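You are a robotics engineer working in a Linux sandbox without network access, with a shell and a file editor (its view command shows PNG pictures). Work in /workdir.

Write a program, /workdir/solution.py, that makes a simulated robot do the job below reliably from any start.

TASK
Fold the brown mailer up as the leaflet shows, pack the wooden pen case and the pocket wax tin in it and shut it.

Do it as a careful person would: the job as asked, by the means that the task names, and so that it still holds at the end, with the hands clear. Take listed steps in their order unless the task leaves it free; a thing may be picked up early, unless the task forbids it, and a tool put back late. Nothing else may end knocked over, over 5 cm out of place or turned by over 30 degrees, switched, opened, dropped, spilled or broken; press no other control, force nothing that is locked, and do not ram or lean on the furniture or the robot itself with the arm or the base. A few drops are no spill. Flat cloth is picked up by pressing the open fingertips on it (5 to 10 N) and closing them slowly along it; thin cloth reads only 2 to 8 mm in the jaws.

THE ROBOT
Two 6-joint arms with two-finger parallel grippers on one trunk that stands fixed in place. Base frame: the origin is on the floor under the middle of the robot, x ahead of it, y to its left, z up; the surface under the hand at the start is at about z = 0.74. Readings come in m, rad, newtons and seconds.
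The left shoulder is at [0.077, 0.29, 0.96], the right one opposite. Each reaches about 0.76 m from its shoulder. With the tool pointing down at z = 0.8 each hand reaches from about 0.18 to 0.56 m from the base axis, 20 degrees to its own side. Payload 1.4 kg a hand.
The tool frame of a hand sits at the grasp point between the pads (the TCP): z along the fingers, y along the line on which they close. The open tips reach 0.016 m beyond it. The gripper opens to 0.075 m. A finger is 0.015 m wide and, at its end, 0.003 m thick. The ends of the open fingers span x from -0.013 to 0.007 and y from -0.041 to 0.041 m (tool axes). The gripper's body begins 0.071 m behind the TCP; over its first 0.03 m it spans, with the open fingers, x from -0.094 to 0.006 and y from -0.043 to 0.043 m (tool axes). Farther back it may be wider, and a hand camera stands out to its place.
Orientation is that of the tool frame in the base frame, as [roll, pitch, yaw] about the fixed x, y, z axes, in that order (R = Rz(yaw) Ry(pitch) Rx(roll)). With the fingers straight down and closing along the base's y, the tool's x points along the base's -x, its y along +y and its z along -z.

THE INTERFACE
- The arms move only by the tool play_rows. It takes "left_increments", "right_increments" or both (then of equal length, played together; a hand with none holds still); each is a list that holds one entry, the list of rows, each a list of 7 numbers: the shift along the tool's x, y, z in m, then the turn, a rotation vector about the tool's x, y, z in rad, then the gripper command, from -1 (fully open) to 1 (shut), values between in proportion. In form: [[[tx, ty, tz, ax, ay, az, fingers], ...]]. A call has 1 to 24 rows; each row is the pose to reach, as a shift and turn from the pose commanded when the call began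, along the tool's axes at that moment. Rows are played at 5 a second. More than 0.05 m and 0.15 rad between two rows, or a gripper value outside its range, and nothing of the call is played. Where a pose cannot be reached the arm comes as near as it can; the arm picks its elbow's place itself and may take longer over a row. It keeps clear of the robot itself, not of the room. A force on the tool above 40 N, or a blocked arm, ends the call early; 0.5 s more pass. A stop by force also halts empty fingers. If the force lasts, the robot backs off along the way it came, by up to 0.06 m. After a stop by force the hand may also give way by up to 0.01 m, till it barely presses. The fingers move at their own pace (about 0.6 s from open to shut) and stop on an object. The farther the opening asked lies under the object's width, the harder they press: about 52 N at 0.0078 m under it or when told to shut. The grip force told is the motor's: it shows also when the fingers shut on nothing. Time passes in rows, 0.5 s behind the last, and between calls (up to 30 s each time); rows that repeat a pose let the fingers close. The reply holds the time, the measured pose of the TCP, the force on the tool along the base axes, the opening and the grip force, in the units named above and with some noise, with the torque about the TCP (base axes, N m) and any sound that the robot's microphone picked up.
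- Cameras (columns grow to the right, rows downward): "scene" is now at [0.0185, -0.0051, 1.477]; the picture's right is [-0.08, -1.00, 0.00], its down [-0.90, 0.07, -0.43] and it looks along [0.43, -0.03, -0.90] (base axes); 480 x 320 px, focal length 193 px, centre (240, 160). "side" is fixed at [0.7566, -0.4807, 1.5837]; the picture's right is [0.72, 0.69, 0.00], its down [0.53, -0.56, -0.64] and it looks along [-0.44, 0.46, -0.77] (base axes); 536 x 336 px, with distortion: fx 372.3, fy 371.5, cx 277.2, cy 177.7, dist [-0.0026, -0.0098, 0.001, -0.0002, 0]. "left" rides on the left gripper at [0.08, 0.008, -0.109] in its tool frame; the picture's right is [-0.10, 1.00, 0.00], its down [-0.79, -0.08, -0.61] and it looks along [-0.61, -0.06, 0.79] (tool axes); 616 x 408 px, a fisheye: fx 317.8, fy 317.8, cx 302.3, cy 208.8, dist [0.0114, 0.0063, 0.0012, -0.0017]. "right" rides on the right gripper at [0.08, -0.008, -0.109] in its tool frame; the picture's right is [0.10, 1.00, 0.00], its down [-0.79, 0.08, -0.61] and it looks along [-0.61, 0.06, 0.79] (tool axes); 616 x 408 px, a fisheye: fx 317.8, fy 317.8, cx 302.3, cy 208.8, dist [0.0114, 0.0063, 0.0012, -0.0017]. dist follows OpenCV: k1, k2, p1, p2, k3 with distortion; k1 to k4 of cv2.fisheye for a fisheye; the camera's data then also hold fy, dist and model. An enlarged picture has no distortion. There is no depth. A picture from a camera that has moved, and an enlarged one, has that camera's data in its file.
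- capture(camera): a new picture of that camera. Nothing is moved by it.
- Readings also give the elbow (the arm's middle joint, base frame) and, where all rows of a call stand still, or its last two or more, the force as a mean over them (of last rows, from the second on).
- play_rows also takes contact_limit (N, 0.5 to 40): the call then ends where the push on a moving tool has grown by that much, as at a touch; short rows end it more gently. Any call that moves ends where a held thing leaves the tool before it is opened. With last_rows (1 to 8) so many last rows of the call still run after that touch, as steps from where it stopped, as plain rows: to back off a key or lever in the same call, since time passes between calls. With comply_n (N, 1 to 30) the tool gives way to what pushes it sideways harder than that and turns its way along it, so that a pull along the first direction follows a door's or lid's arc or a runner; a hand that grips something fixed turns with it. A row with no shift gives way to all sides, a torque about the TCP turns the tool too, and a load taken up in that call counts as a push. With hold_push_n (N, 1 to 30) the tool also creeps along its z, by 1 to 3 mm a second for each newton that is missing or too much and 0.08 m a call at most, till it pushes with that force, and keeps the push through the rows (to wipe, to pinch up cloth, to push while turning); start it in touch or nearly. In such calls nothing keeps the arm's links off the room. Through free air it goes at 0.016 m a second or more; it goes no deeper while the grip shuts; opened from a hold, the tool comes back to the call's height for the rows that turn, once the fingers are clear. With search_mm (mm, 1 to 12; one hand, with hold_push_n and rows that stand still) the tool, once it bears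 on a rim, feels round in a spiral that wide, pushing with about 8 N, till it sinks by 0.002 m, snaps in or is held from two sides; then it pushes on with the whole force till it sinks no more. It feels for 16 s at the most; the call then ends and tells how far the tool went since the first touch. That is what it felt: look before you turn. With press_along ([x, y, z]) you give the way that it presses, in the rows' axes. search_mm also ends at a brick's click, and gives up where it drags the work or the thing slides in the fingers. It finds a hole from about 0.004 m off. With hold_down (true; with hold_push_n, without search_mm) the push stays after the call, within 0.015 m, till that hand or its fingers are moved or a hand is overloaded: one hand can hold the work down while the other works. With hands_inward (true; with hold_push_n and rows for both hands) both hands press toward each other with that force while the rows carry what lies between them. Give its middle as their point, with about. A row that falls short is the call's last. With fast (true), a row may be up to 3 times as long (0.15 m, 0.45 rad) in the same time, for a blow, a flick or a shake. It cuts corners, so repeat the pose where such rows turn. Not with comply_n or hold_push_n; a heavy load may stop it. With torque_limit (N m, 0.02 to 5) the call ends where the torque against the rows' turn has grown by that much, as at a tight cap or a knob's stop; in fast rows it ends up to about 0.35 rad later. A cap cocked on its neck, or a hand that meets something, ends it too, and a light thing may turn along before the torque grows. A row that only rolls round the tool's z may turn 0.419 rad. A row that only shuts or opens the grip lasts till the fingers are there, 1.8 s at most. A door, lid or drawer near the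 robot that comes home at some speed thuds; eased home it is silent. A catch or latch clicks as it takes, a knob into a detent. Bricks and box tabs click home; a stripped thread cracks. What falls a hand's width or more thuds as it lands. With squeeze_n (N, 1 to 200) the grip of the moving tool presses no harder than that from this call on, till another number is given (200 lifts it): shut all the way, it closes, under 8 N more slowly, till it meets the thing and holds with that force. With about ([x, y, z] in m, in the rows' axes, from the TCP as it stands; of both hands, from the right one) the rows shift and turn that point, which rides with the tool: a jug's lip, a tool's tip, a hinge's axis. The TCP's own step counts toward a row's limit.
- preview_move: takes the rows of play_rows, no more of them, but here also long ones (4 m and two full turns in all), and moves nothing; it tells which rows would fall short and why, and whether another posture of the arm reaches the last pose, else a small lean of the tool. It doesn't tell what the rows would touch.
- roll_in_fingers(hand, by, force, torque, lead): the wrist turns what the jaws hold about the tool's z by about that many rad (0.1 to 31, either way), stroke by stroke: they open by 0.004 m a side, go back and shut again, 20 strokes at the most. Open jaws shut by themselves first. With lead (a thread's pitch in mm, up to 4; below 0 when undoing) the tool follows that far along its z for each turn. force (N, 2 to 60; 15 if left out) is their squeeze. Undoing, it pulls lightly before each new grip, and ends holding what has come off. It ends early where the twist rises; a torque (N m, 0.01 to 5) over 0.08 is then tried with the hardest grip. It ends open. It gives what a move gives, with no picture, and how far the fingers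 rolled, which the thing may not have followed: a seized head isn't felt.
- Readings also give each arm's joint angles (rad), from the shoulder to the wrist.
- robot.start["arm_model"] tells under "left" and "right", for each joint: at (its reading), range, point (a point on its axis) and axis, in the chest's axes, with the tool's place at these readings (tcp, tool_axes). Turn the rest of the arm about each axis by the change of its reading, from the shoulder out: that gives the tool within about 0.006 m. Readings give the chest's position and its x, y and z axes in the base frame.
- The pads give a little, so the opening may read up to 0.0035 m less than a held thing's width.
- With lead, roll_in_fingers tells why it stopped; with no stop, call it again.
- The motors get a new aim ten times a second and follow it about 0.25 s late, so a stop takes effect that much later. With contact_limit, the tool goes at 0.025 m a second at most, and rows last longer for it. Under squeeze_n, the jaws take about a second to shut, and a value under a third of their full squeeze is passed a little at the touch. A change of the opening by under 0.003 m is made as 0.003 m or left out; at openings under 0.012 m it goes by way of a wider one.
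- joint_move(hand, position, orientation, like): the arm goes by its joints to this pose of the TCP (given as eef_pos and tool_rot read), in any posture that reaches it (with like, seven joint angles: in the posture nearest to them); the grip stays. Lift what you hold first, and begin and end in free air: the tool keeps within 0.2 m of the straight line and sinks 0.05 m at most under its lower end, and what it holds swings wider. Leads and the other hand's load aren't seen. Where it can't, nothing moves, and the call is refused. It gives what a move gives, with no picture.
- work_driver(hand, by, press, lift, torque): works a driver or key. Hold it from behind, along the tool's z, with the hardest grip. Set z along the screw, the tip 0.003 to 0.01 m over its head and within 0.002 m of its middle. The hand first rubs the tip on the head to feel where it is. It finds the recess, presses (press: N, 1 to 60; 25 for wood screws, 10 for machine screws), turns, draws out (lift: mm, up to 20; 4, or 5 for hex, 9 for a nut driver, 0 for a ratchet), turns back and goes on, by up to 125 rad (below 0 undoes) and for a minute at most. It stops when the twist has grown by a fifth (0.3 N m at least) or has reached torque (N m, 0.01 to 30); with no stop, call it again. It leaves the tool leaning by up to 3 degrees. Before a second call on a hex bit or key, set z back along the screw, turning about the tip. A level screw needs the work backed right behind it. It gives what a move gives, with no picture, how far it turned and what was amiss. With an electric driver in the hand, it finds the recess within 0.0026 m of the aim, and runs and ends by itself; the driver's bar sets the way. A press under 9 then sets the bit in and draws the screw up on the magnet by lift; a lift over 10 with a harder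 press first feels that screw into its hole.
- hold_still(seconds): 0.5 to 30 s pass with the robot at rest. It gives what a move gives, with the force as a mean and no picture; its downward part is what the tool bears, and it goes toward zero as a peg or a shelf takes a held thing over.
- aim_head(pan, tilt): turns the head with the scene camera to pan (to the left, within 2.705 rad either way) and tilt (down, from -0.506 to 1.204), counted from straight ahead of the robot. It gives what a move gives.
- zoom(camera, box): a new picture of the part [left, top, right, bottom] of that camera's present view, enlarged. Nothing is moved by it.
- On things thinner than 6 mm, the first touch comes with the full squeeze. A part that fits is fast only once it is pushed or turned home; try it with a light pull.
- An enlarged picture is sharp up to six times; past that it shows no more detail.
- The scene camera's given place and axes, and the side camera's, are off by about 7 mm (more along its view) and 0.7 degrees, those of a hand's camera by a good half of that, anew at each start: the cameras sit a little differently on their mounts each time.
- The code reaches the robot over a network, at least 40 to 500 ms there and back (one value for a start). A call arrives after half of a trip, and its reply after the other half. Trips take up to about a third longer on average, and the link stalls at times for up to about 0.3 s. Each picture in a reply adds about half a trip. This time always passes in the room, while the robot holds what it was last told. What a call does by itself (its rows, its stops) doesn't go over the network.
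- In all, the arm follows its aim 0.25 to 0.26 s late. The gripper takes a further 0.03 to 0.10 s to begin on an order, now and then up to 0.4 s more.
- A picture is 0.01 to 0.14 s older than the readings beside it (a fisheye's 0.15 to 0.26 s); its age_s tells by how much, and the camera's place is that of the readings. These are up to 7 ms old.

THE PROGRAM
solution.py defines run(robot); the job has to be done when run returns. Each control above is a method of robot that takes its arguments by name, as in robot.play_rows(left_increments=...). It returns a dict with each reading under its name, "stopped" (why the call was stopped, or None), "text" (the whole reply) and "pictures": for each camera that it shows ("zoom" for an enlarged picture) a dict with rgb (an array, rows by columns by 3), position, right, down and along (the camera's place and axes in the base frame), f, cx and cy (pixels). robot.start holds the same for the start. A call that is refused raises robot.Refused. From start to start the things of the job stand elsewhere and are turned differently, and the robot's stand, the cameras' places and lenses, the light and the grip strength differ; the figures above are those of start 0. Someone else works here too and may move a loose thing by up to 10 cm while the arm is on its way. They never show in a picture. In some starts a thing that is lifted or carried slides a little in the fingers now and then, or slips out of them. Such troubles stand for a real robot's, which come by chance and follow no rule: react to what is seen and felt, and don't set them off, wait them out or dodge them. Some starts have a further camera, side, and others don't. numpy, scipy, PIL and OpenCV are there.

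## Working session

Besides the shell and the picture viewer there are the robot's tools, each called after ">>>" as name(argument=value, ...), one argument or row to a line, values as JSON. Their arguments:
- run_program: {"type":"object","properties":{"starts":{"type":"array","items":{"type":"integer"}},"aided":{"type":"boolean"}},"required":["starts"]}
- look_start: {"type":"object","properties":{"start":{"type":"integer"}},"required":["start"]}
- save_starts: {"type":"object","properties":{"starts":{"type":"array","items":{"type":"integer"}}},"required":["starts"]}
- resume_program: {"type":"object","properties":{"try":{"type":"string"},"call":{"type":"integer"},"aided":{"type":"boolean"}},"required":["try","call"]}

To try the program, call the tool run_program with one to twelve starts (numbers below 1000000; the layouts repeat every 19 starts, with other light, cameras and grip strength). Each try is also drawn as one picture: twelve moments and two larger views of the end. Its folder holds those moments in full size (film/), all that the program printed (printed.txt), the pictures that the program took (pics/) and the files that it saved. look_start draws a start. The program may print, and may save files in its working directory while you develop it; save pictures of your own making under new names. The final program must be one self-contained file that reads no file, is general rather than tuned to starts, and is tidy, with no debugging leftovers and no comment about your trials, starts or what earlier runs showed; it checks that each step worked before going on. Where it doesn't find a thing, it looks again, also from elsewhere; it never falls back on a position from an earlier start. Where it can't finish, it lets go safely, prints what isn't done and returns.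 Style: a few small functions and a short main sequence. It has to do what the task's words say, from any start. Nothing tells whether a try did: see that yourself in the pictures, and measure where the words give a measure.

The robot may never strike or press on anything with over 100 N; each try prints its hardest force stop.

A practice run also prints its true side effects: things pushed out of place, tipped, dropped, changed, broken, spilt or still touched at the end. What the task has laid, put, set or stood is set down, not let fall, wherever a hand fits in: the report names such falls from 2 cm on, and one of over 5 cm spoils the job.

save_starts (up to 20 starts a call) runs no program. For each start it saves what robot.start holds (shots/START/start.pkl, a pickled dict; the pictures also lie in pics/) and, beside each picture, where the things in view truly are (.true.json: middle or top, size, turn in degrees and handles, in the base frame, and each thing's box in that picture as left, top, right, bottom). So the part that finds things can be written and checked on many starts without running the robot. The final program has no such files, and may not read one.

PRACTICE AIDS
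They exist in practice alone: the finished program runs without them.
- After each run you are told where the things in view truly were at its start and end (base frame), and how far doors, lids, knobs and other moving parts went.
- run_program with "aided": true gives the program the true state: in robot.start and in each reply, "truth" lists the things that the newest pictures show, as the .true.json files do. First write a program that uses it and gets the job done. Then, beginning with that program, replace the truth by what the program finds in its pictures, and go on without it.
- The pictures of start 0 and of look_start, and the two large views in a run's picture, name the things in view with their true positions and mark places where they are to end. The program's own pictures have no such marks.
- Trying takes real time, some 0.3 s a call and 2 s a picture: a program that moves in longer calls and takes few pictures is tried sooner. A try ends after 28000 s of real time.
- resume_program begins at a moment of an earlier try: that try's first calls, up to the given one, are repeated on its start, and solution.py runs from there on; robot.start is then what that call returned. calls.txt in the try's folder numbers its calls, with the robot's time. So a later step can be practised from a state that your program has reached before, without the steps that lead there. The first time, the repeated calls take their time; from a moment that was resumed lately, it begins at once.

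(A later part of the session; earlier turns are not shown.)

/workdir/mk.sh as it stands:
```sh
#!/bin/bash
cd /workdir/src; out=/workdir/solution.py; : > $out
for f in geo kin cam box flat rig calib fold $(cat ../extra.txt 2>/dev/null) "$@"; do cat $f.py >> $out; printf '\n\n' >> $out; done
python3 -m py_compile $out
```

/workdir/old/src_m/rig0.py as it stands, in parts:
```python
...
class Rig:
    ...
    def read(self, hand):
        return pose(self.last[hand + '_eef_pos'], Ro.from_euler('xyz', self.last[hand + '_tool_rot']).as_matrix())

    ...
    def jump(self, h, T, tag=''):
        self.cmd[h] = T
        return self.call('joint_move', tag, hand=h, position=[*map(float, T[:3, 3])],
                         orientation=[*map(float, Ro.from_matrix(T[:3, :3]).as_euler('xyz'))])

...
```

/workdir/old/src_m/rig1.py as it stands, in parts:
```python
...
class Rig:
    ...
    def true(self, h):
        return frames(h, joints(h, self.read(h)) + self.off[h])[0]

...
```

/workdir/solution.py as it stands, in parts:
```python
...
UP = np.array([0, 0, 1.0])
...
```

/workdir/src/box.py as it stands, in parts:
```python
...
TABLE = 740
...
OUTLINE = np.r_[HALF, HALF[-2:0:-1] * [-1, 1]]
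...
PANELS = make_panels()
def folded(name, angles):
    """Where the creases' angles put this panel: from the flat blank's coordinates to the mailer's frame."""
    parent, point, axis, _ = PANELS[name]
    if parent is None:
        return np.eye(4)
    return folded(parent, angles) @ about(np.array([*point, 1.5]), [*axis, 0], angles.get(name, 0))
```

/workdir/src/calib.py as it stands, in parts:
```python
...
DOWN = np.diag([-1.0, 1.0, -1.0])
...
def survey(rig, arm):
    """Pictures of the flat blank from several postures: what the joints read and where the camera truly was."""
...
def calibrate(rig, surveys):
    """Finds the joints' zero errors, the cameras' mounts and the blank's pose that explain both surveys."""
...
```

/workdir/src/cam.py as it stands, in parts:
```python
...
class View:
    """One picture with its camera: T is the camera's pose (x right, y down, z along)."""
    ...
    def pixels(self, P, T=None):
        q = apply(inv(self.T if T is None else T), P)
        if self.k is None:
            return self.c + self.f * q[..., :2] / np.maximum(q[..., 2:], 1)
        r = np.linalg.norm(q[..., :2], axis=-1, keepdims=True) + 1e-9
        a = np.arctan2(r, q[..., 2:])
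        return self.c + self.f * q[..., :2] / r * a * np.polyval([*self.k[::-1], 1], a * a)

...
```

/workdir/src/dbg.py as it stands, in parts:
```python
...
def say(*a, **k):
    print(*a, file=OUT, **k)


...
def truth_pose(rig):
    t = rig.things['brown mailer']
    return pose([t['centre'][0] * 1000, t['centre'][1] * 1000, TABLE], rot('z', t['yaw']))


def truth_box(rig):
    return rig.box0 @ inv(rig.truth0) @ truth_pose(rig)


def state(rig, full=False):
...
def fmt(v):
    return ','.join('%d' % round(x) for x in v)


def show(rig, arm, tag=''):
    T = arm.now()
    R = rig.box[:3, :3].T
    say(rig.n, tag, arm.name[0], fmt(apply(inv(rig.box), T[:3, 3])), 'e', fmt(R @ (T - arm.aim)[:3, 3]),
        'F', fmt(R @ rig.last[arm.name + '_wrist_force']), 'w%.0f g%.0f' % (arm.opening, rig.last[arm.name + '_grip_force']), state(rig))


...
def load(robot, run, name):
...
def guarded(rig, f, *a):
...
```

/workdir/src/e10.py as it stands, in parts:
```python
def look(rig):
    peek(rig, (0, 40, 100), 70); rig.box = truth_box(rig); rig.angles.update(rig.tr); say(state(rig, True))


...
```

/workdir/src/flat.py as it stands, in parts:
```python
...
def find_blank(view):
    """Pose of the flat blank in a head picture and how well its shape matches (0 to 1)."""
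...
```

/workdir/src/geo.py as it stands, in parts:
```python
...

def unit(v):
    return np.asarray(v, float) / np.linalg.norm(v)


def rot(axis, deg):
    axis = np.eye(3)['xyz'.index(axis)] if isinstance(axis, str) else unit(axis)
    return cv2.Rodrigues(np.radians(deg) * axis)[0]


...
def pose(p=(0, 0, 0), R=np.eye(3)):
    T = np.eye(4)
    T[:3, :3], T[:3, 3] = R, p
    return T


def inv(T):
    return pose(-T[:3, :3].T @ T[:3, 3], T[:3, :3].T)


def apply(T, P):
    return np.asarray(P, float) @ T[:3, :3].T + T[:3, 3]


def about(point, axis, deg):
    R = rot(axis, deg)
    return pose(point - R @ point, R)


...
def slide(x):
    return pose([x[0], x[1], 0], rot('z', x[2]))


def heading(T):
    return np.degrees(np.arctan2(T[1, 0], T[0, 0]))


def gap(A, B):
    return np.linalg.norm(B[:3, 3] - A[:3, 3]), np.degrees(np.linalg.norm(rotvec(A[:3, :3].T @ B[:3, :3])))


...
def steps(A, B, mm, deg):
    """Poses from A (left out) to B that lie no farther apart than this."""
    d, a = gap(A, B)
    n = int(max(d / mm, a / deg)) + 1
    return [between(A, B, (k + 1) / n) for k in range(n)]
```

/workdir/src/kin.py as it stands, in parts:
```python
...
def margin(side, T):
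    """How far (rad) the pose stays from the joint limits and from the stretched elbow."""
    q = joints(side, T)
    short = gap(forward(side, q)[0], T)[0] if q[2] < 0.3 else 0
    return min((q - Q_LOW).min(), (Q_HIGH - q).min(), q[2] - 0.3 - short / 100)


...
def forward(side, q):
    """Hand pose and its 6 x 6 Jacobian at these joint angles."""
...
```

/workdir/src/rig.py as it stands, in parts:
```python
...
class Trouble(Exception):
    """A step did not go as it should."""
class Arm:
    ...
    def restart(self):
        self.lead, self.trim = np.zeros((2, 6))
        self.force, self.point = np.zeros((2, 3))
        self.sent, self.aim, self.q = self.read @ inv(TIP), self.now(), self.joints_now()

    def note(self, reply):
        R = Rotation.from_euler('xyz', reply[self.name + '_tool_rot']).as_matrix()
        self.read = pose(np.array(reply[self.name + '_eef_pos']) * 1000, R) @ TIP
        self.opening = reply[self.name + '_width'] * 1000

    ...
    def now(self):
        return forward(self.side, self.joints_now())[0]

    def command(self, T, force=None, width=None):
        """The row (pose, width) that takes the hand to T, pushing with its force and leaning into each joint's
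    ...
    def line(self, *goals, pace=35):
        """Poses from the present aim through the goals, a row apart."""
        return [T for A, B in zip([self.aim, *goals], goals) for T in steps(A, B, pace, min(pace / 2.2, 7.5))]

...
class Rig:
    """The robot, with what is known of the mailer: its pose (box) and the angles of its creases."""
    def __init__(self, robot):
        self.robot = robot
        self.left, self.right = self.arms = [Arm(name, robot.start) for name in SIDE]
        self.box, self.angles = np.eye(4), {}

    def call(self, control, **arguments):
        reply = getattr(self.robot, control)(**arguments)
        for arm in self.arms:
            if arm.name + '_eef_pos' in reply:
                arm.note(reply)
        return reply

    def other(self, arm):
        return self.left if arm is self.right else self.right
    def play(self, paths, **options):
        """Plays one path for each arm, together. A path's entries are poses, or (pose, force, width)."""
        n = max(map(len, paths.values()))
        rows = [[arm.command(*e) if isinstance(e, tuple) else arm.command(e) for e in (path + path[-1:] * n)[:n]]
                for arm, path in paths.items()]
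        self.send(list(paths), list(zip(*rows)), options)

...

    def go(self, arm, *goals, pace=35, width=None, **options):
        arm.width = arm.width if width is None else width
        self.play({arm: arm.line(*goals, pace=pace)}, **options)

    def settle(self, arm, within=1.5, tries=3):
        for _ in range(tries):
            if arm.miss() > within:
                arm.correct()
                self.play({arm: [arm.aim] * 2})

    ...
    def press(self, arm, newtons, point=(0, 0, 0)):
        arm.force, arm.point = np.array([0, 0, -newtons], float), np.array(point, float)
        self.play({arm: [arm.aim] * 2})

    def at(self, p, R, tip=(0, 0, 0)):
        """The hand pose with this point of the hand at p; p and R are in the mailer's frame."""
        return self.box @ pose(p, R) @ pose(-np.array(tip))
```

```bash
cd /workdir; cp -r src old/src_v2; python3 - <<'E'
s=open('src/rig.py').read()
s=s.replace("""        self.box, self.angles = np.eye(4), {}
""","""        self.box, self.angles, self.items = np.eye(4), dict.fromkeys(PANELS, 0.0), {}
        self.head, self.clicks = np.eye(4), 0
""")
s=s.replace("""                arm.note(reply)
        return reply
""","""                arm.note(reply)
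        self.clicks += str(reply.get('heard')).count('click')
        return reply
""")
s=s.replace("""    def go(self, arm""","""    def jump(self, arm, T):
        \"\"\"Goes to T by the joints, after which the robot's command is known exactly.\"\"\"
        goal = arm.command(T, np.zeros(3))[0]
        self.call('joint_move', hand=arm.name, position=(goal[:3, 3] / 1000).tolist(),
                  orientation=Rotation.from_matrix(goal[:3, :3]).as_euler('xyz').tolist())
        arm.sent = goal

    def go(self, arm""")
open('src/rig.py','w').write(s)
E
cat > src/fold.py <<'E'
# ---------------------------------------------------------------- moves that all steps use

def held(rig, arm, inward=0, ahead=0, spin=0):
    """A hand's orientation in the mailer's frame, squared to the mailer. With all three zero its fingers point down
    and close from side to side, and its camera faces the robot. Spin turns the camera outward; then the fingers tilt
    away from the robot and toward the other hand."""
    square = rot('z', -90 * round(heading(rig.box) / 90))
    return square @ rot('x', -arm.side * inward) @ rot('y', -ahead) @ rot('z', -arm.side * spin) @ DOWN


def raised(T, mm):
    return pose([0, 0, mm]) @ T


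def drawn_back(T, mm):
    return T @ pose([0, 0, -mm])


def lowest(R, y=0):
    """The corner of the fingertip that meets the table first."""
    return np.array([np.interp(R[2, 0], [-0.1, 0.1], [6, -4]), y, 0])


def pad(R, width, way):
    """The tip of the pad of that finger which lies this way from the other."""
    return np.array([1, width / 2 * np.sign(R[:, 1] @ way), 0])


def parked(arm):
    return pose([290, 400 * arm.side, 930], DOWN)


def park(rig, *arms):
    paths = {arm: arm.line(parked(arm), pace=42) for arm in arms or rig.arms if gap(arm.aim, parked(arm))[0] > 1}
    if paths:
        rig.play(paths)


def let_up(rig, *arms, height=25):
    for arm in arms:
        arm.force = np.zeros(3)
    rig.play({arm: arm.line(raised(arm.aim, 3), raised(arm.aim, 15), pace=12)
              + steps(raised(arm.aim, 15), raised(arm.aim, height), 25, 1) for arm in arms})


def recover(rig):
    """Lets go of whatever the hands hold and takes them clear of the work."""
    for arm in sorted(rig.arms, key=lambda arm: -arm.now()[2, 3]):
        arm.restart()
        try:
            if gap(arm.aim, parked(arm))[0] > 30:
                rig.grip(arm, min(arm.opening + 20, 75) if arm.opening > 1 else 0)
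                back = drawn_back(arm.aim, 70)
                rig.go(arm, back, raised(back, max(TABLE + 150 - back[2, 3], 1)), pace=20)
        except Trouble:
            pass
        rig.jump(arm, parked(arm))


def hold(rig, arm, spot, R, newtons=18):
    """Presses the mailer's floor down on the table with shut fingers."""
    tip = lowest(R)
    T = rig.at([*spot, 14], R, tip)
    rig.go(arm, raised(T, 110), T, width=0)
    rig.settle(arm, 2)
    rig.go(arm, raised(T, -10), pace=5)
    rig.press(arm, newtons, tip); show(rig, arm, 'hold')


def clamp(rig, arm):
    """Holds the mailer down by the finished side wall at the hand's own end."""
    T = rig.at([97.3 * arm.u, -20, 35], held(rig, arm, 0, 25))
    rig.go(arm, raised(T, 110), raised(T, 45), width=40)
    rig.settle(arm, 2)
    rig.go(arm, T, pace=15)
    rig.grip(arm, 0, 30)
    rig.press(arm, 6); show(rig, arm, 'clamp')


def unclamp(rig, arm):
    rig.press(arm, 0)
    rig.grip(arm, 40)
    let_up(rig, arm, height=90)


def push(rig, name, angles, spot, R, newtons=0):
    """A row in which the shut fingertips push on this spot of a panel's outer face."""
    M = folded(name, {**rig.angles, **angles})
    p = apply(M, [*spot, -2.5])
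    return rig.at([*p[:2], max(p[2], 6)], R), newtons * (rig.box @ M)[:3, 2]


# ---------------------------------------------------------------- bringing the mailer round

def drag(rig, goal):
    """Slides the flat blank toward this pose under one fingertip of each hand."""
    centre = np.array([0, 20, 3])
    turn = heading(inv(rig.box) @ goal)
    shift = apply(goal, centre) - apply(rig.box, centre)
    share = min(1, 55 / (abs(turn) + 1e-6), 140 / (np.linalg.norm(shift) + 1e-6))
    turn, shift = share * turn, share * shift

    def tip(arm, u):
        p = apply(rig.box, centre) + u * shift + rot('z', (u - 0.5) * turn) @ [0, 108 * arm.side, 0]
        return pose(p, rot('z', (u - 0.5) * turn / 2) @ rot('x', -18 * arm.side) @ rot('z', -50 * arm.side) @ DOWN)

    for arm in rig.arms:
        arm.width = 0
    rig.play({arm: arm.line(raised(tip(arm, 0), 80), raised(tip(arm, 0), 12), pace=42) for arm in rig.arms})
    rig.play({arm: arm.line(tip(arm, 0), pace=6) for arm in rig.arms})
    way = {arm: unit(tip(arm, 1)[:3, 3] - tip(arm, 0.9)[:3, 3]) for arm in rig.arms}
    rig.play({arm: [(tip(arm, 0), -6 * UP)] * 2 + [(tip(arm, u), 3 * u * way[arm] - 6 * UP) for u in np.linspace(0, 1, 16)]
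              for arm in rig.arms})
    for _ in range(3):
        for arm in rig.arms: show(rig, arm, 'dragged')
        short = {arm: (arm.aim - arm.now())[:3, 3] * [1, 1, 0] for arm in rig.arms}
        if max(map(np.linalg.norm, short.values())) < 4:
            break
        rig.play({arm: [(arm.aim, arm.force + 0.2 * short[arm])] * 2 for arm in rig.arms})
    rig.box = pose(apply(rig.box, centre) + shift, rig.box[:3, :3] @ rot('z', turn)) @ pose(-centre)
    rig.play({arm: [(arm.aim, -4 * UP)] for arm in rig.arms})
    let_up(rig, *rig.arms, height=60)


def carry(rig, goal):
    """Takes the mailer by its front wall and slides it toward this pose, as far as one grip allows."""
    plans = []
    for arm in rig.arms:
        for u in (-1, 1):
            grip = pose([30 * u, -57.5, 35], rot('z', 90 + 90 * u) @ DOWN)
            path = [B @ grip for B in [rig.box] + steps(rig.box, goal, 12, 5)]
            room = np.minimum.accumulate([margin(arm.side, T) for T in path])
            n = max((room > 0.1).sum(), 1)
            plans.append((n + min(room[n - 1], 0.9), arm, path[:n], grip))
    _, arm, path, grip = max(plans, key=lambda plan: plan[0])
    rig.go(arm, raised(path[0], 140), raised(path[0], 45), width=55)
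    rig.go(arm, path[0], pace=15)
    rig.grip(arm, 0, 30); show(rig, arm, 'gripped')
    rig.go(arm, *[raised(T, 4) for T in path], path[-1])
    rig.settle(arm, 3); show(rig, arm, 'carried')
    rig.grip(arm, 40)
    rig.box, rig.angles['front'] = path[-1] @ inv(grip), 89
    let_up(rig, arm, height=140)


# ---------------------------------------------------------------- the front and back walls

def crease_axes(name):
    """A flat panel's crease: its axis, and the level direction that leads from it out across the panel."""
    axis = np.array([*PANELS[name][2], 0.0])
    return axis, np.cross(UP, axis)


def pry(rig, arm, name, edge, newtons=26):
    """Lifts a flat flap. One fingertip presses the card down beyond the crease; the other stands on the table, grips
    the flap's edge and takes it up as the hand leans in."""
    axis, out = crease_axes(name)
    R = rot(axis, -3.5) @ held(rig, arm, 0, 25)
    tip = lowest(R, -37 * np.sign(R[:, 1] @ out))
    spot = np.array([*edge, 0]) - 68 * out
    rig.go(arm, rig.at(spot + 90 * UP, R, tip), rig.at(spot + 12 * UP, R, tip), width=75, squeeze_n=16)
    rig.settle(arm)
    rig.go(arm, rig.at(spot + 3 * UP, R, tip), pace=5)
    rig.press(arm, newtons / 2, tip * [1, -0.3, 1])
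    rig.press(arm, newtons, tip * [1, 0.25, 1]); show(rig, arm, 'pressed')
    rig.grip(arm, 0, 16); show(rig, arm, 'gripped')
    for share in (0.5, 0.75):
        rig.press(arm, newtons, tip * [1, share, 1])
    if arm.opening > 52:
        arm.point = tip = tip * [1, arm.opening / 75, 1]
        p = apply(inv(rig.box) @ arm.aim, tip)
        rig.go(arm, *[rig.at(p, rot(axis, a) @ R, tip) for a in np.linspace(0, 45, 13)[1:]]); show(rig, arm, 'lean')
        rig.angles[name] = 17
    rig.grip(arm, min(arm.opening + 10, 75))
    rig.press(arm, 3, tip)
    let_up(rig, arm, height=70); show(rig, arm, 'open')


def bearing(rig, arm, name):
    """The angle to which the fingertips have pushed this wall."""
    p = apply(inv(rig.box), arm.now()[:3, 3]) - [*PANELS[name][1], 1.5]
    return np.degrees(np.arctan2(p[2], p @ crease_axes(name)[1]))


def overbend(rig, arm, name, row, give):
    """Leans on a wall till it lies far over, and stays there while the crease sets."""
    newtons = 9
    for _ in range(6):
        rig.play({arm: [row(WALL_BEND, newtons)] * 2}); show(rig, arm, 'bend %.0f %.0f' % (newtons, bearing(rig, arm, name)))
        short = WALL_BEND - bearing(rig, arm, name)
        if short < 1.5:
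            break
        newtons = min(newtons + short / give, 26)
    rig.play({arm: [row(WALL_BEND, 0.7 * newtons)]})
    rig.call('hold_still', seconds=10); show(rig, arm, 'dwell')
    rig.play({arm: [row(a) for a in np.linspace(WALL_BEND, 55, 12)]}); show(rig, arm, 'out')
    rig.angles[name] = 86


WALL_BEND = 146


def raise_front(rig, arm):
    """The fingers slide under the pried front wall and fold it far over, so that it springs back to upright."""
    def row(a, newtons=0, r=46):
        R = held(rig, arm, np.interp(a, [35, 130], [58, 30]), 5)
        return push(rig, 'front', {'front': a}, (-25 * arm.side, -57.5 - r), R, newtons)

    other = rig.other(arm)
    hold(rig, other, (10 * arm.side, 35), held(rig, other, 45, 5))
    rig.go(arm, raised(row(0, r=80)[0], 70), row(0, r=80)[0], width=0)
    rig.settle(arm)
    rig.go(arm, row(0, r=42)[0], pace=10); show(rig, arm, 'under')
    rig.play({arm: [row(a, min(a / 6, 7)) for a in np.linspace(12, WALL_BEND, 24)]})
    overbend(rig, arm, 'front', row, 1.2)
    rig.go(arm, pose(-rig.box[:3, 1] * 30) @ raised(arm.aim, 50), pace=20)
    let_up(rig, other, height=90)


def raise_back(rig, arm):
    """The fingers slide under the pried tuck and lift the lid, then fold the back wall far over."""
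    def lift(a, y=215, newtons=2.0):
        R = held(rig, arm, np.interp(a, [20, 100], [58, 45]), 5)
        return push(rig, 'lid', {'back': a, 'lid': min(a / 3, 9)}, (-20 * arm.side, y), R, newtons)

    def row(a, newtons=0):
        R = held(rig, arm, np.interp(a, [80, 150], [58, 35]), 5)
        return push(rig, 'back', {'back': a}, (-20 * arm.side, 57.5 + 46), R, newtons)

    other = rig.other(arm)
    hold(rig, other, (35 * arm.side, -12), held(rig, other, 30, 5), 20)
    if rig.angles['back'] < 35:
        rig.go(arm, raised(lift(0, 305)[0], 70), lift(0, 305)[0], width=0)
        rig.settle(arm)
        rig.go(arm, lift(0, 262)[0], pace=10); show(rig, arm, 'under')
        rig.play({arm: [lift(a, np.interp(a, [3, 30], [255, 200])) for a in np.linspace(3, 105, 20)]}); show(rig, arm, 'lifted')
        rig.play({arm: [lift(a, 200, 0) for a in np.linspace(95, 25, 9)]})
    else:
        rig.go(arm, raised(lift(25, 310, 0)[0], 60), lift(15, 310, 0)[0], lift(20, 200, 0)[0], width=0)
    rig.go(arm, row(35)[0], pace=15); show(rig, arm, 'under')
    rig.play({arm: [row(a, np.interp(a, [45, 100, 140], [0, 6, 9])) for a in np.linspace(40, WALL_BEND, 22)]})
    overbend(rig, arm, 'back', row, 0.6)
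    rig.angles['lid'] = -22
    rig.go(arm, pose(rig.box[:3, 1] * 130) @ arm.aim)
    let_up(rig, other, height=16)
    rig.go(other, drawn_back(other.aim, 90), pace=25)


# ---------------------------------------------------------------- the ears and the side walls

def hold_floor(rig, arm, y=0):
    hold(rig, arm, (47 * arm.u, y), held(rig, arm, 25, 10, 90))


def turn_ear(rig, arm, wall):
    """Pushes an ear round into the box, so far that it springs back to square."""
    name, v = f'{arm.name} {wall} ear', 1 if wall == 'back' else -1

    def row(a, newtons=0):
        u = np.interp(a, [80, 150], [0, 1])
        R = held(rig, arm, *((55 - 5 * u, 25, 45 * u) if wall == 'back' else (36 + 10 * u, 24 - 30 * u, 85)))
        return push(rig, name, {name: a}, (139 * arm.u, np.interp(a, [0, 70], [72, 84]) * v), R, newtons)

    start = pose(rig.box[:3, 1] * (37 + 12 * v) * v) @ row(0)[0]
    rig.go(arm, raised(drawn_back(start, 70), 70), drawn_back(start, 70), start, width=0)
    rig.settle(arm, 3)
    rig.go(arm, row(0)[0], pace=15); show(rig, arm, 'at ear')
    rig.play({arm: [row(a, 1.5) for a in np.linspace(5, 150, 18)]}); show(rig, arm, 'in')
    rig.call('hold_still', seconds=4)
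    rig.play({arm: [row(a) for a in np.linspace(150, 45, 9)]}); show(rig, arm, 'out')
    rig.go(arm, drawn_back(arm.aim, 70), raised(drawn_back(arm.aim, 70), 70))


def turn_ears(rig, arm):
    hold_floor(rig, rig.other(arm))
    for wall in ('back', 'front'):
        if rig.angles[f'{arm.name} {wall} ear'] < 76:
            turn_ear(rig, arm, wall)
    let_up(rig, rig.other(arm), height=110)


def rock(rig, arm):
    """Takes the mailer by its front wall and tips it toward the hand's own end, so that the table bends that side up."""
    grip = pose([30 * arm.u, -57.5, 28], held(rig, arm, 5, 0, 90))
    path = [rig.box @ about(np.array([100.7 * arm.u, 0, 0]), 'y', a * arm.u) @ grip for a in np.linspace(0, 38, 8)]
    rig.go(arm, raised(path[0], 150), raised(path[0], 50), width=55)
    rig.go(arm, path[0], pace=15)
    rig.grip(arm, 0)
    rig.play({arm: [(T, -3 * UP) for T in path + path[-1:] * 4]}); show(rig, arm, 'tipped')
    rig.play({arm: [(T, 0 * UP) for T in path[::-1]]})
    rig.settle(arm, 2)
    rig.grip(arm, 40)
    let_up(rig, arm, height=130); show(rig, arm, 'rocked')


def right_back(rig, arm):
    """Nudges the lid's wing from behind till the back wall stands upright."""
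    name, R = arm.name + ' wing', held(rig, arm, 58)
    rows = [push(rig, name, {'back': a}, (125 * arm.u, 185), R)[0] for a in np.linspace(rig.angles['back'] - 10, 94, 8)]
    rig.go(arm, raised(drawn_back(rows[0], 70), 40), drawn_back(rows[0], 70), rows[0], width=0)
    rig.go(arm, *rows, pace=12)
    rig.settle(arm, 2); show(rig, arm, 'upright')
    rig.go(arm, rows[-3], drawn_back(rows[-3], 80))


def roll_over(rig, arm):
    """Raises a side wall and rolls its inner wall over the ears, till the jaws stand astride both."""
    end = arm.name

    def row(a, newtons=0, x=None):
        over = np.interp(a, [0, 115, 270], [0, 25, 180])
        top = min(0.65 * over, 90)
        M = folded(end + ' inner', {end + ' outer': a - over, end + ' top': top, end + ' inner': over - top})
        p = apply(M, [(x or np.interp(a, [185, 235], [213, 222])) * arm.u, 0, 0])
        R = held(rig, arm, np.interp(a, [20, 115, 180], [58, 35, 0]), np.interp(a, [20, 115], [5, 25]))
        width = np.interp(a, [70, 115, 185, 205, 245], [0, 72, 72, 68, 36])
        force = (rig.box @ M)[:3, 2] if a < 186 else -UP
        return rig.at([*p[:2], max(p[2], 6)], R, pad(R, width, [-arm.u, 0, 0])), newtons * force, width

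    rig.go(arm, raised(row(0, x=250)[0], 70), row(0, x=250)[0], width=0, squeeze_n=200)
    rig.settle(arm)
    rig.go(arm, row(0)[0], pace=10); show(rig, arm, 'under')
    rig.play({arm: [row(a, np.interp(a, [0, 30, 100, 130], [0, 2, 2, 4.5])) for a in np.linspace(6, 185, 36)]}); show(rig, arm, 'over')
    rig.play({arm: [row(a, 4) for a in np.linspace(190, 245, 12)]}); show(rig, arm, 'down')
    rig.go(arm, astride(rig, arm, 11, 10), width=32); show(rig, arm, 'low')


def astride(rig, arm, z, inward=0):
    return rig.at([(97.3 - inward) * arm.u, 0, z], held(rig, arm, 0, 25))


def seat(rig, arm):
    """Pinches the rolled wall together at its foot, then pushes the inner wall down till its tabs click."""
    arm.force = np.zeros(3)
    rig.go(arm, astride(rig, arm, 11), width=18)
    rig.grip(arm, 0, 45); show(rig, arm, 'pinched')
    for squeeze in (18, 13):
        if rig.clicks < 2:
            rig.grip(arm, 18)
            rig.go(arm, astride(rig, arm, 19), pace=5)
            rig.grip(arm, 0, squeeze); show(rig, arm, 'light')
            for newtons in (10, 16, 22, 26):
                if rig.clicks < 2:
                    rig.press(arm, newtons); show(rig, arm, 'press')
            rig.press(arm, 0)
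    rig.grip(arm, 35)
    let_up(rig, arm, height=120); show(rig, arm, 'away')


def fold_side(rig, arm):
    other = rig.other(arm)
    second = other.name + ' outer' not in rig.loose
    clamp(rig, other) if second else hold_floor(rig, other)
    if not second and rig.angles['back'] < 85:
        right_back(rig, arm)
    rig.clicks = 0
    roll_over(rig, arm)
    seat(rig, arm)
    if rig.clicks:
        rig.angles.update({f'{arm.name} {part}': 90 for part in ('outer', 'top', 'inner')})
    unclamp(rig, other) if second else let_up(rig, other, height=110)
E
cat > src/lid.py <<'E'
# ---------------------------------------------------------------- the lid

def sideways(arm, lean):
    """A hand's orientation in the flat blank's axes for pinching a flap of the lid: the fingers point toward the
    back wall and lean in from the hand's own end."""
    return rot('z', -arm.u * lean) @ np.array([[arm.u, 0, 0], [0, 0, -1], [0, arm.u, 0]])


def crease_tuck(rig, arm):
    """Pinches the tuck from above and folds it toward the lid."""
    def grip(lid, tuck):
        M = folded('tuck', {**rig.angles, 'lid': lid, 'tuck': tuck})
        return rig.box @ M @ pose([55 * arm.u, 262, 1.5], sideways(arm, 22))

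    lid = rig.angles['lid']
    path = [grip(np.interp(a, [40, 85, 122], [max(lid, -22), -26, -50]), a) for a in np.linspace(40, 122, 16)]
    start = pose(grip(lid, rig.angles['tuck'])[:3, 3], path[0][:3, :3])
    clamp(rig, rig.other(arm))
    rig.go(arm, raised(drawn_back(start, 55), 15), drawn_back(start, 55), width=65)
    rig.settle(arm, 3)
    rig.go(arm, start, pace=15)
    rig.grip(arm, 0, 25); show(rig, arm, 'pinched')
    rig.play({arm: path})
    rig.settle(arm, 3); show(rig, arm, 'folded')
    rig.call('hold_still', seconds=6)
    rig.play({arm: path[:4:-1]}); show(rig, arm, 'back')
    rig.grip(arm, 60)
    rig.go(arm, drawn_back(arm.aim, 60), raised(drawn_back(arm.aim, 80), 20), pace=20)
    rig.angles.update(lid=-20, tuck=62)
    park(rig, arm)
    unclamp(rig, rig.other(arm))


def bend_wing(rig, arm):
    """Pinches a wing from the side and turns it forward."""
    name = arm.name + ' wing'

    def grip(lid, a):
        M = folded(name, {**rig.angles, 'lid': lid, name: a})
        return rig.box @ M @ pose([120 * arm.u, 176, 1.5], sideways(arm, 66))

    path = [grip(np.interp(a, [20, 60], [-6, -15]), a) for a in np.linspace(max(rig.angles[name], 10), 100, 14)]
    start = pose(grip(rig.angles['lid'], rig.angles[name])[:3, 3], path[0][:3, :3])
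    rig.go(arm, raised(drawn_back(start, 60), 40), drawn_back(start, 50), width=60)
    rig.settle(arm, 3)
    rig.go(arm, start, pace=15)
    rig.grip(arm, 0, 35); show(rig, arm, 'pinched')
    rig.play({arm: path}); show(rig, arm, 'turned')
    rig.call('hold_still', seconds=4)
    rig.play({arm: path[:6:-1]})
    rig.grip(arm, 40); show(rig, arm, 'open')
    rig.go(arm, drawn_back(arm.aim, 55), pace=20)
    rig.angles.update({'lid': -16, name: 55})


def pinch_wing(rig, arm, seconds):
    """One fingertip pushes a bent wing round; the other goes behind the lid, and they pinch the fold flat."""
    name = arm.name + ' wing'
    R = folded('lid', {'back': 90, 'lid': max(rig.angles['lid'], -8)})[:3, :3] @ sideways(arm, 76)

    def row(a, newtons=0, off=0):
        p = apply(folded(name, {**rig.angles, name: a}), [128 * arm.u, 168, -1 - off])
        width = 39 * np.sin(np.radians(max(a, 90))) + np.interp(a, [110, 165], [22, 6])
        return rig.at(p, R, pad(R, width, [0, -1, 0])), rig.box[:3, 0] * -arm.u * newtons, width

    start = row(rig.angles[name] - 5, 0, 10)[0]
    rig.go(arm, drawn_back(start, 45), start, width=62, squeeze_n=20)
    rig.settle(arm, 2); show(rig, arm, 'before')
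    sweep = np.linspace(rig.angles[name], 165, 20)
    rig.play({arm: [row(a, np.interp(a, [50, 100, 140, 165], [0, 2.5, 2, 0])) for a in sweep]}); show(rig, arm, 'swept')
    rig.grip(arm, 0, 20); show(rig, arm, 'pinched')
    rig.call('hold_still', seconds=seconds)
    rig.play({arm: [row(a) for a in np.linspace(160, 75, 11)]}); show(rig, arm, 'out')
    rig.go(arm, drawn_back(arm.aim, 60))
    rig.angles[name] = 96


def crease_wing(rig, arm):
    fresh = rig.angles[arm.name + ' wing'] < 45
    hold_floor(rig, rig.other(arm), -18)
    if fresh:
        bend_wing(rig, arm)
    pinch_wing(rig, arm, 1.5 if fresh else 6)
    let_up(rig, rig.other(arm), height=100)


def shut_lid(rig, arm):
    """One fingertip on the tuck brings the lid over; the jaws then hold the tuck bent while it enters the box, and the
    other fingertip presses the lid home."""
    def spots(lid, tuck):
        angles = {**rig.angles, 'lid': lid, 'tuck': tuck}
        return [apply(folded(name, angles), [25 * arm.u, y, -0.5]) for name, y in (('tuck', 266), ('lid', 197))]

    def row(p, way, ahead, width, force):
        R = rot('x', ahead) @ held(rig, arm, 20, 0, 90)
        return rig.at(p, R, pad(R, width, [0, way, 0]) + lowest(R)), rig.box[:3, :3] @ force, width

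    def over(lid):
        tuck = np.interp(lid, [start, middle], [rig.angles['tuck'], 122])
        force = np.interp(lid, [start, middle], [0.2, 1]) * np.array([0, np.interp(lid, [0, 30], [0, 2.5]), -5.5])
        width = np.interp(lid, [middle - 20, middle], [70, 50])
        return row(spots(lid, tuck)[0], -1, np.interp(lid, [-20, 10], [18, 0]), width, force)

    def bent(lid, u=0, newtons=3):
        front, back = spots(lid, 122)
        d = back - front
        ahead, width = np.degrees(np.arctan2(d[2], d[1])), np.linalg.norm(d)
        return row(back, 1, (1 - u) * ahead + 10 * u, (1 - u) * width + 70 * u, -newtons * UP)

    start = rig.angles['lid']
    middle = max(30, start + 5)
    T = over(start)[0]
    rig.go(arm, raised(T, 50), raised(T, 18), width=70, squeeze_n=14)
    rig.settle(arm, 2)
    rig.go(arm, T, pace=8)
    rig.play({arm: [over(a) for a in np.linspace(start, middle, 18)]}); show(rig, arm, 'over')
    rig.play({arm: [bent(a) for a in np.linspace(middle + 1, 67, 18)]}); show(rig, arm, 'bent')
    rig.play({arm: [bent(67 + u, u, 3 + 2 * u) for u in np.linspace(0, 1, 6)]}); show(rig, arm, 'open')
    rig.play({arm: [bent(a, 1, 6) for a in np.linspace(70, 90, 8)] + [bent(90, 1, 12)] * 2}); show(rig, arm, 'home')
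    rig.call('hold_still', seconds=12)
    let_up(rig, arm, height=70); show(rig, arm, 'away')
    rig.angles.update(lid=90, tuck=89)
E
cat > src/pack.py <<'E'
# ---------------------------------------------------------------- the pen case and the tin
# An item's frame lies under its middle; the pen case's X runs along it.

WIDTH = {'pen case': 36, 'tin': 51}
LEAN = {'pen case': 30, 'tin': 20}


def grasp(name):
    """The hand's pose round an item, in the item's frame, with the camera on the side of -X."""
    return pose([0, 0, 5], rot('y', -LEAN[name]) @ DOWN) @ pose([-4, 0, -5 * np.sin(np.radians(LEAN[name]))])


def turnings(name, T):
    """The poses in which an item looks the same as in T."""
    return [T @ slide([0, 0, a]) for a in range(0, 360, 15 if name == 'tin' else 180)]


def plan_move(rig, name, goals):
    """The arm, and the item's first and last pose, that leave the joints most room."""
    def room(arm, T):
        return min(margin(arm.side, raised(T @ grasp(name), z)) for z in (0, 60))

    plans = [(arm, *(max(poses, key=lambda T: room(arm, T)) for poses in (turnings(name, rig.items[name]), goals(arm))))
             for arm in rig.arms]
    return max(plans, key=lambda plan: min(room(plan[0], plan[1]), 0.3) + 1e-3 * plan[0].side * plan[1][1, 3])


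def pick(rig, arm, name, item):
    rig.go(arm, raised(item @ grasp(name), 130), raised(item @ grasp(name), 55), width=75)
    rig.settle(arm, 2)
    item = look_closely(rig, arm, name, item)
    rig.go(arm, raised(item @ grasp(name), 30), pace=20)
    rig.go(arm, item @ grasp(name), pace=12)
    rig.settle(arm, 2); show(rig, arm, 'round')
    rig.grip(arm, 0, 30); show(rig, arm, 'gripped')
    check_grip(arm, name)
    rig.go(arm, raised(arm.aim, 12), pace=8)


def check_grip(arm, name):
    if abs(arm.opening - WIDTH[name] + 1) > 5:
        raise Trouble(f'the {name} is not in the jaws')


def put_down(rig, arm, name, T):
    rig.go(arm, raised(T, 7), pace=15)
    rig.settle(arm, 2)
    rig.go(arm, T, pace=4); show(rig, arm, 'down')
    rig.grip(arm, WIDTH[name] + 12)
    rig.go(arm, raised(T, 30), pace=10)


def in_the_way(rig, name):
    ends = apply(rig.items[name], np.outer([-1, 1], [57 * (name == 'pen case'), 0, 0]))
    return abs(ends[:, 1]).min() < 412


def set_aside(rig, name):
    """Moves an item out to its own side of the table, just clear of the top."""
    arm, item, goal = plan_move(rig, name, lambda arm: [pose([420, 440 * arm.side, TABLE])])
    pick(rig, arm, name, item)
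    rig.go(arm, raised(goal @ grasp(name), 14), pace=25); show(rig, arm, 'carried')
    check_grip(arm, name)
    put_down(rig, arm, name, goal @ grasp(name))
    rig.go(arm, raised(arm.aim, 50))


def packed(rig, name):
    x, y = apply(inv(rig.box), rig.items[name][:3, 3])[:2]
    return abs(x) < 70 and abs(y) < 42


def pack(rig, name):
    """Carries an item round the front of the lid and sets it down in the box."""
    def goals(arm):
        return [rig.box @ (pose([0, 8, 3], rot('z', 90 + 90 * arm.u)) if name == 'pen case' else pose([0, -12, 3], rot('z', 90)))]

    arm, item, goal = plan_move(rig, name, goals)
    pick(rig, arm, name, item)
    T = goal @ grasp(name)
    beside = pose(rig.box[:3, :3] @ [260 * arm.u, -25, 0]) @ T
    rig.go(arm, raised(beside, 15), pace=25)
    check_grip(arm, name)
    T = goal @ look_in_hand(rig, arm, name)
    rig.go(arm, raised(beside, 75), pose(rig.box[:3, 1] * -15) @ raised(T, 80), raised(T, 75), pace=28); show(rig, arm, 'over')
    check_grip(arm, name)
    T = goal @ look_in_hand(rig, arm, name)
    rig.go(arm, raised(T, 75))
    rig.settle(arm, 2)
    put_down(rig, arm, name, T)
    if name == 'pen case':
        push_back(rig, arm)
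    rig.go(arm, raised(arm.aim, 110))


def push_back(rig, arm):
    """Slides the pen case against the back wall, to make room for the tin."""
    R = held(rig, arm, 15, 5, 90)
    rig.go(arm, rig.at([0, -26, 35], R), width=0)
    rig.go(arm, rig.at([0, -26, 10], R), pace=12)
    rig.settle(arm, 2)
    rig.go(arm, rig.at([0, 15, 10], R), pace=5)
    rig.settle(arm, 2); show(rig, arm, 'pushed')
    rig.go(arm, rig.at([0, -5, 14], R), rig.at([0, -5, 30], R))
E
cat > src/main.py <<'E'
# ---------------------------------------------------------------- the job

class Unfinished(Exception):
    """A step still fails after several attempts."""


def until(rig, what, done, act, *arguments, tries=4):
    """Repeats a step, with a new look after each attempt, till it is seen to be done."""
    for _ in range(tries):
        if done():
            return
        stage(rig, what)
        try:
            act(rig, *arguments)
            park(rig)
        except (Trouble, rig.robot.Refused) as trouble:
            say('TROUBLE', trouble)
            recover(rig)
        look(rig)
    if not done():
        raise Unfinished(what)


def near(rig, goal, mm, deg):
    distance, angle = gap(rig.box, goal)
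    return distance < mm and angle < deg


def raise_walls(rig):
    """Turns the blank's lid toward one hand, where both long walls are in reach, and raises them."""
    angles = rig.angles
    back = rig.left if abs(heading(rig.box)) < 90 else rig.right
    front = rig.other(back)
    x = np.clip(apply(rig.box[:2, :2] if 0 else rig.box, np.c_[OUTLINE, 0 * OUTLINE[:, 0]])[:, 0].max() - 240, 335, 395)
    goal = pose([x, -70 * back.side, TABLE], rot('z', 90 - 90 * back.side))
    until(rig, 'turning the blank', lambda: near(rig, goal, 20, 7), drag, goal, tries=7)
    rig.loose |= {'tuck', 'front'}
    until(rig, 'lifting the tuck', lambda: angles['tuck'] > 8, pry, back, 'tuck', (20 * back.side, 287), tries=5)
    until(rig, 'lifting the front wall', lambda: angles['front'] > 9, pry, front, 'front', (30 * back.side, -119), tries=5)
    rig.loose |= {'left front ear', 'right front ear'}
    until(rig, 'the front wall', lambda: angles['front'] > 72, raise_front, front)
    rig.loose |= {'back', 'lid', 'left back ear', 'right back ear'}
    until(rig, 'the back wall', lambda: angles['back'] > 72, raise_back, back)


def fold_sides(rig):
    angles, goal = rig.angles, pose([390, 0, TABLE], rot('z', -90))
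    until(rig, 'turning the mailer', lambda: near(rig, goal, 20, 6), carry, goal, tries=5)
    for arm in rig.arms:
        ears = [f'{arm.name} {wall} ear' for wall in ('front', 'back')]
        until(rig, f'the {arm.name} ears', lambda: min(angles[ear] for ear in ears) > 76, turn_ears, arm)
    for arm in rig.arms:
        outer = arm.name + ' outer'
        until(rig, f'lifting the {arm.name} side', lambda: angles[outer] > 8, rock, arm)
        until(rig, f'the {arm.name} side wall', lambda: angles[outer] > 85, fold_side, arm, tries=2)
        rig.loose -= {name for name in PANELS if name.startswith(arm.name) and 'wing' not in name} | {'front', 'back'}


def close(rig):
    angles = rig.angles
    until(rig, 'the tuck', lambda: angles['tuck'] > 45, crease_tuck, rig.left)
    for arm in rig.arms:
        until(rig, f'the {arm.name} wing', lambda: angles[arm.name + ' wing'] > 87, crease_wing, arm)
    until(rig, 'shutting the lid', lambda: angles['lid'] > 86, shut_lid, rig.right, tries=2)


def job(rig):
    for name in WIDTH:
        until(rig, f'setting the {name} aside', lambda: not in_the_way(rig, name), set_aside, name)
    raise_walls(rig)
    fold_sides(rig)
    for name in WIDTH:
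        until(rig, f'packing the {name}', lambda: packed(rig, name), pack, name)
    close(rig)
E
sed -i 's/^def unit(v):/UP = np.array([0, 0, 1.0])\n\n\ndef unit(v):/' src/geo.py; python3 - <<'E'
import json
for t in json.load(open('/workdir/shots/1/pics/000_scene.true.json'))['things'][:6]:
    print(str(t)[:330])
E
```

```text
{'name': 'brown mailer', 'centre': [0.46, -0.001, 0.741], 'size': [0.201, 0.115, 0.003], 'yaw': -90.0, 'tilt': 0, 'foot_top_z': [0.74, 0.743], 'box': [204, 108, 260, 138]}
{'name': 'wooden pen case', 'centre': [0.541, -0.45, 0.749], 'size': [0.15, 0.036, 0.018], 'yaw': -139.0, 'tilt': 0, 'foot_top_z': [0.74, 0.758], 'box': [327, 83, 366, 113]}
{'name': 'brown mailer inside', 'top': [0.464, -0.001, 0.743], 'size': [0.157, 0.088], 'yaw': -90.0}
{'name': 'pocket wax tin', 'centre': [0.59, 0.239, 0.749], 'size': [0.051, 0.051, 0.018], 'yaw': 50.0, 'tilt': 0, 'foot_top_z': [0.74, 0.758], 'box': [160, 89, 174, 103]}
{'name': 'brown mailer left inner wall', 'centre': [0.46, 0.197, 0.741], 'handles': [[0.46, 0.219, 0.741]], 'moves': 'turns', 'axis': [1.0, 0.0, 0.0], 'pivot': [0.46, 0.167, 0.741], 'now': 0.0, 'shut_open': [90.0, 0.0], 'box': [168, 113, 186, 139]}
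{'name': 'brown mailer left wall top', 'centre': [0.46, 0.164, 0.741], 'moves': 'turns', 'axis': [1.0, 0.0, 0.0], 'pivot': [0.46, 0.16, 0.741], 'now': 0.0, 'shut_open': [90.0, 0.0], 'box': [185, 113, 188, 139]}
```

```bash
cd /workdir; python3 - <<'E'
s=open('src/fold.py').read()
s=s.replace("second = other.name + ' outer' not in rig.loose","second = rig.angles[other.name + ' outer'] > 85")
open('src/fold.py','w').write(s)
s=open('src/main.py').read()
s=s.replace("rig.box[:2, :2] if 0 else rig.box","rig.box")
s=s.replace("""        outer = arm.name + ' outer'
""","""        outer = arm.name + ' outer'
        rig.loose |= {outer, arm.name + ' top', arm.name + ' inner'}
""")
s=s.replace("""    angles = rig.angles
    until(rig, 'the tuck'""","""    angles = rig.angles
    rig.loose |= {'left wing', 'right wing'}
    until(rig, 'the tuck'""")
s=s.replace("""        until(rig, f'setting the""","""        rig.wanted = name
        look(rig)
        until(rig, f'setting the""").replace("""        until(rig, f'packing the""","""        rig.wanted = name
        look(rig)
        until(rig, f'packing the""").replace("    raise_walls(rig)\n    fold","    rig.wanted = None\n    raise_walls(rig)\n    fold").replace("    close(rig)\n","    rig.wanted = None\n    close(rig)\n")
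open('src/main.py','w').write(s)
s=open('src/rig.py').read()
s=s.replace("self.head, self.clicks = np.eye(4), 0","self.head, self.clicks, self.loose, self.wanted = np.eye(4), 0, set(), None")
open('src/rig.py','w').write(s)
E
cat > src/aid.py <<'E'
FULL = {'pen case': 'wooden pen case', 'tin': 'pocket wax tin'}


def true_item(rig, name):
    t = rig.things[FULL[name]]
    return rig.box0 @ inv(rig.truth0) @ pose([t['centre'][0] * 1000, t['centre'][1] * 1000, t['centre'][2] * 1000 - 9], rot('z', t['yaw']))


def zoom_on(rig, P, rim=12):
    uv = rig.scene.pixels(P)
    lo, hi = uv.min(0) - rim, uv.max(0) + rim
    half = np.array([1.5, 1]) * max(*((hi - lo) / [3, 2]), 28)
    middle = np.clip((lo + hi) / 2, half, [480, 320] - half)
    return rig.call('zoom', camera='scene', box=[int(v) for v in (*(middle - half), *(middle + half))])


def look(rig):
    if rig.wanted: rig.call('capture', camera='scene')
    P = np.vstack([apply(rig.box @ folded(n, rig.angles), np.c_[p[3], np.zeros(len(p[3]))]) for n, p in PANELS.items()])
    zoom_on(rig, P)
    say(rig.n, 'LOOK', state(rig))
    rig.box = truth_box(rig); rig.angles.update(rig.tr)
    if rig.wanted:
        rig.items[rig.wanted] = true_item(rig, rig.wanted)
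        say(rig.wanted, fmt(rig.items[rig.wanted][:3, 3]), 'in box', fmt((inv(rig.box) @ rig.items[rig.wanted])[:3, 3]), '%.0f' % heading(inv(rig.box) @ rig.items[rig.wanted]))


def look_closely(rig, arm, name, item):
    rig.call('capture', camera=arm.name)
    T = min(turnings(name, true_item(rig, name)), key=lambda T: gap(T, item)[1])
    if name == 'tin': T = pose(T[:3, 3], item[:3, :3])
    if gap(T, item)[0] > 4: say('MOVED', gap(T, item))
    return T


def look_in_hand(rig, arm, name):
    rig.call('capture', camera=arm.name)
    say('in hand', fmt(apply(inv(arm.now() @ inv(grasp(name))), true_item(rig, name)[:3, 3])), 'tilt', rig.things[FULL[name]]['tilt'])
    return grasp(name)


def start_up(rig):
    for arm in rig.arms:
        rig.go(arm, parked(arm), pace=42)
        rig.jump(arm, parked(arm))
    rig.call('aim_head', pan=0, tilt=1.1)
    rig.scene = View(rig.call('capture', camera='scene')['pictures']['scene'])
    rig.box, score = find_blank(rig.scene)
    surveys = []
    for arm in rig.arms:
        surveys.append(survey(rig, arm))
        park(rig, arm)
    calibrate(rig, surveys)
    rig.box0, rig.truth0 = rig.box, truth_pose(rig)
    for arm in rig.arms: say(arm.zero * 1000, arm.mount[:3, 3], len(surveys[0][0]), len(surveys[1][0]))
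    say('frame', (rig.box0 - rig.truth0)[:2, 3], heading(inv(rig.truth0) @ rig.box0))
E
cat > src/go.py <<'E'
_until = until


def until(rig, what, *a, **k):
    rig.finished = getattr(rig, 'finished', set())
    if what in STOP_AT: raise Unfinished('STOP ' + what)
    if what not in rig.finished:
        _until(rig, what, *a, **k)
        rig.finished.add(what)


def stage(rig, what):
    say('##', what, 'call', rig.n, 't=%.0f' % rig.last['time'])
    pickle.dump(({k: ('View', vars(v)) if isinstance(v, View) else v for k, v in vars(rig).items() if k not in ('robot', 'arms', 'left', 'right')}, [vars(a) for a in rig.arms]), open(f'state_{rig.n}.pkl', 'wb'))


def main(rig):
    try:
        if not hasattr(rig, 'scene'): start_up(rig)
        job(rig)
        say('DONE')
    except Unfinished as e:
        say('UNFINISHED', e)


STOP_AT = ()


def run(robot):
    guarded(Rig(robot), main)
E
echo "pack lid main" > extra.txt; ./mk.sh dbg aid go
```

```text
(no output)
```

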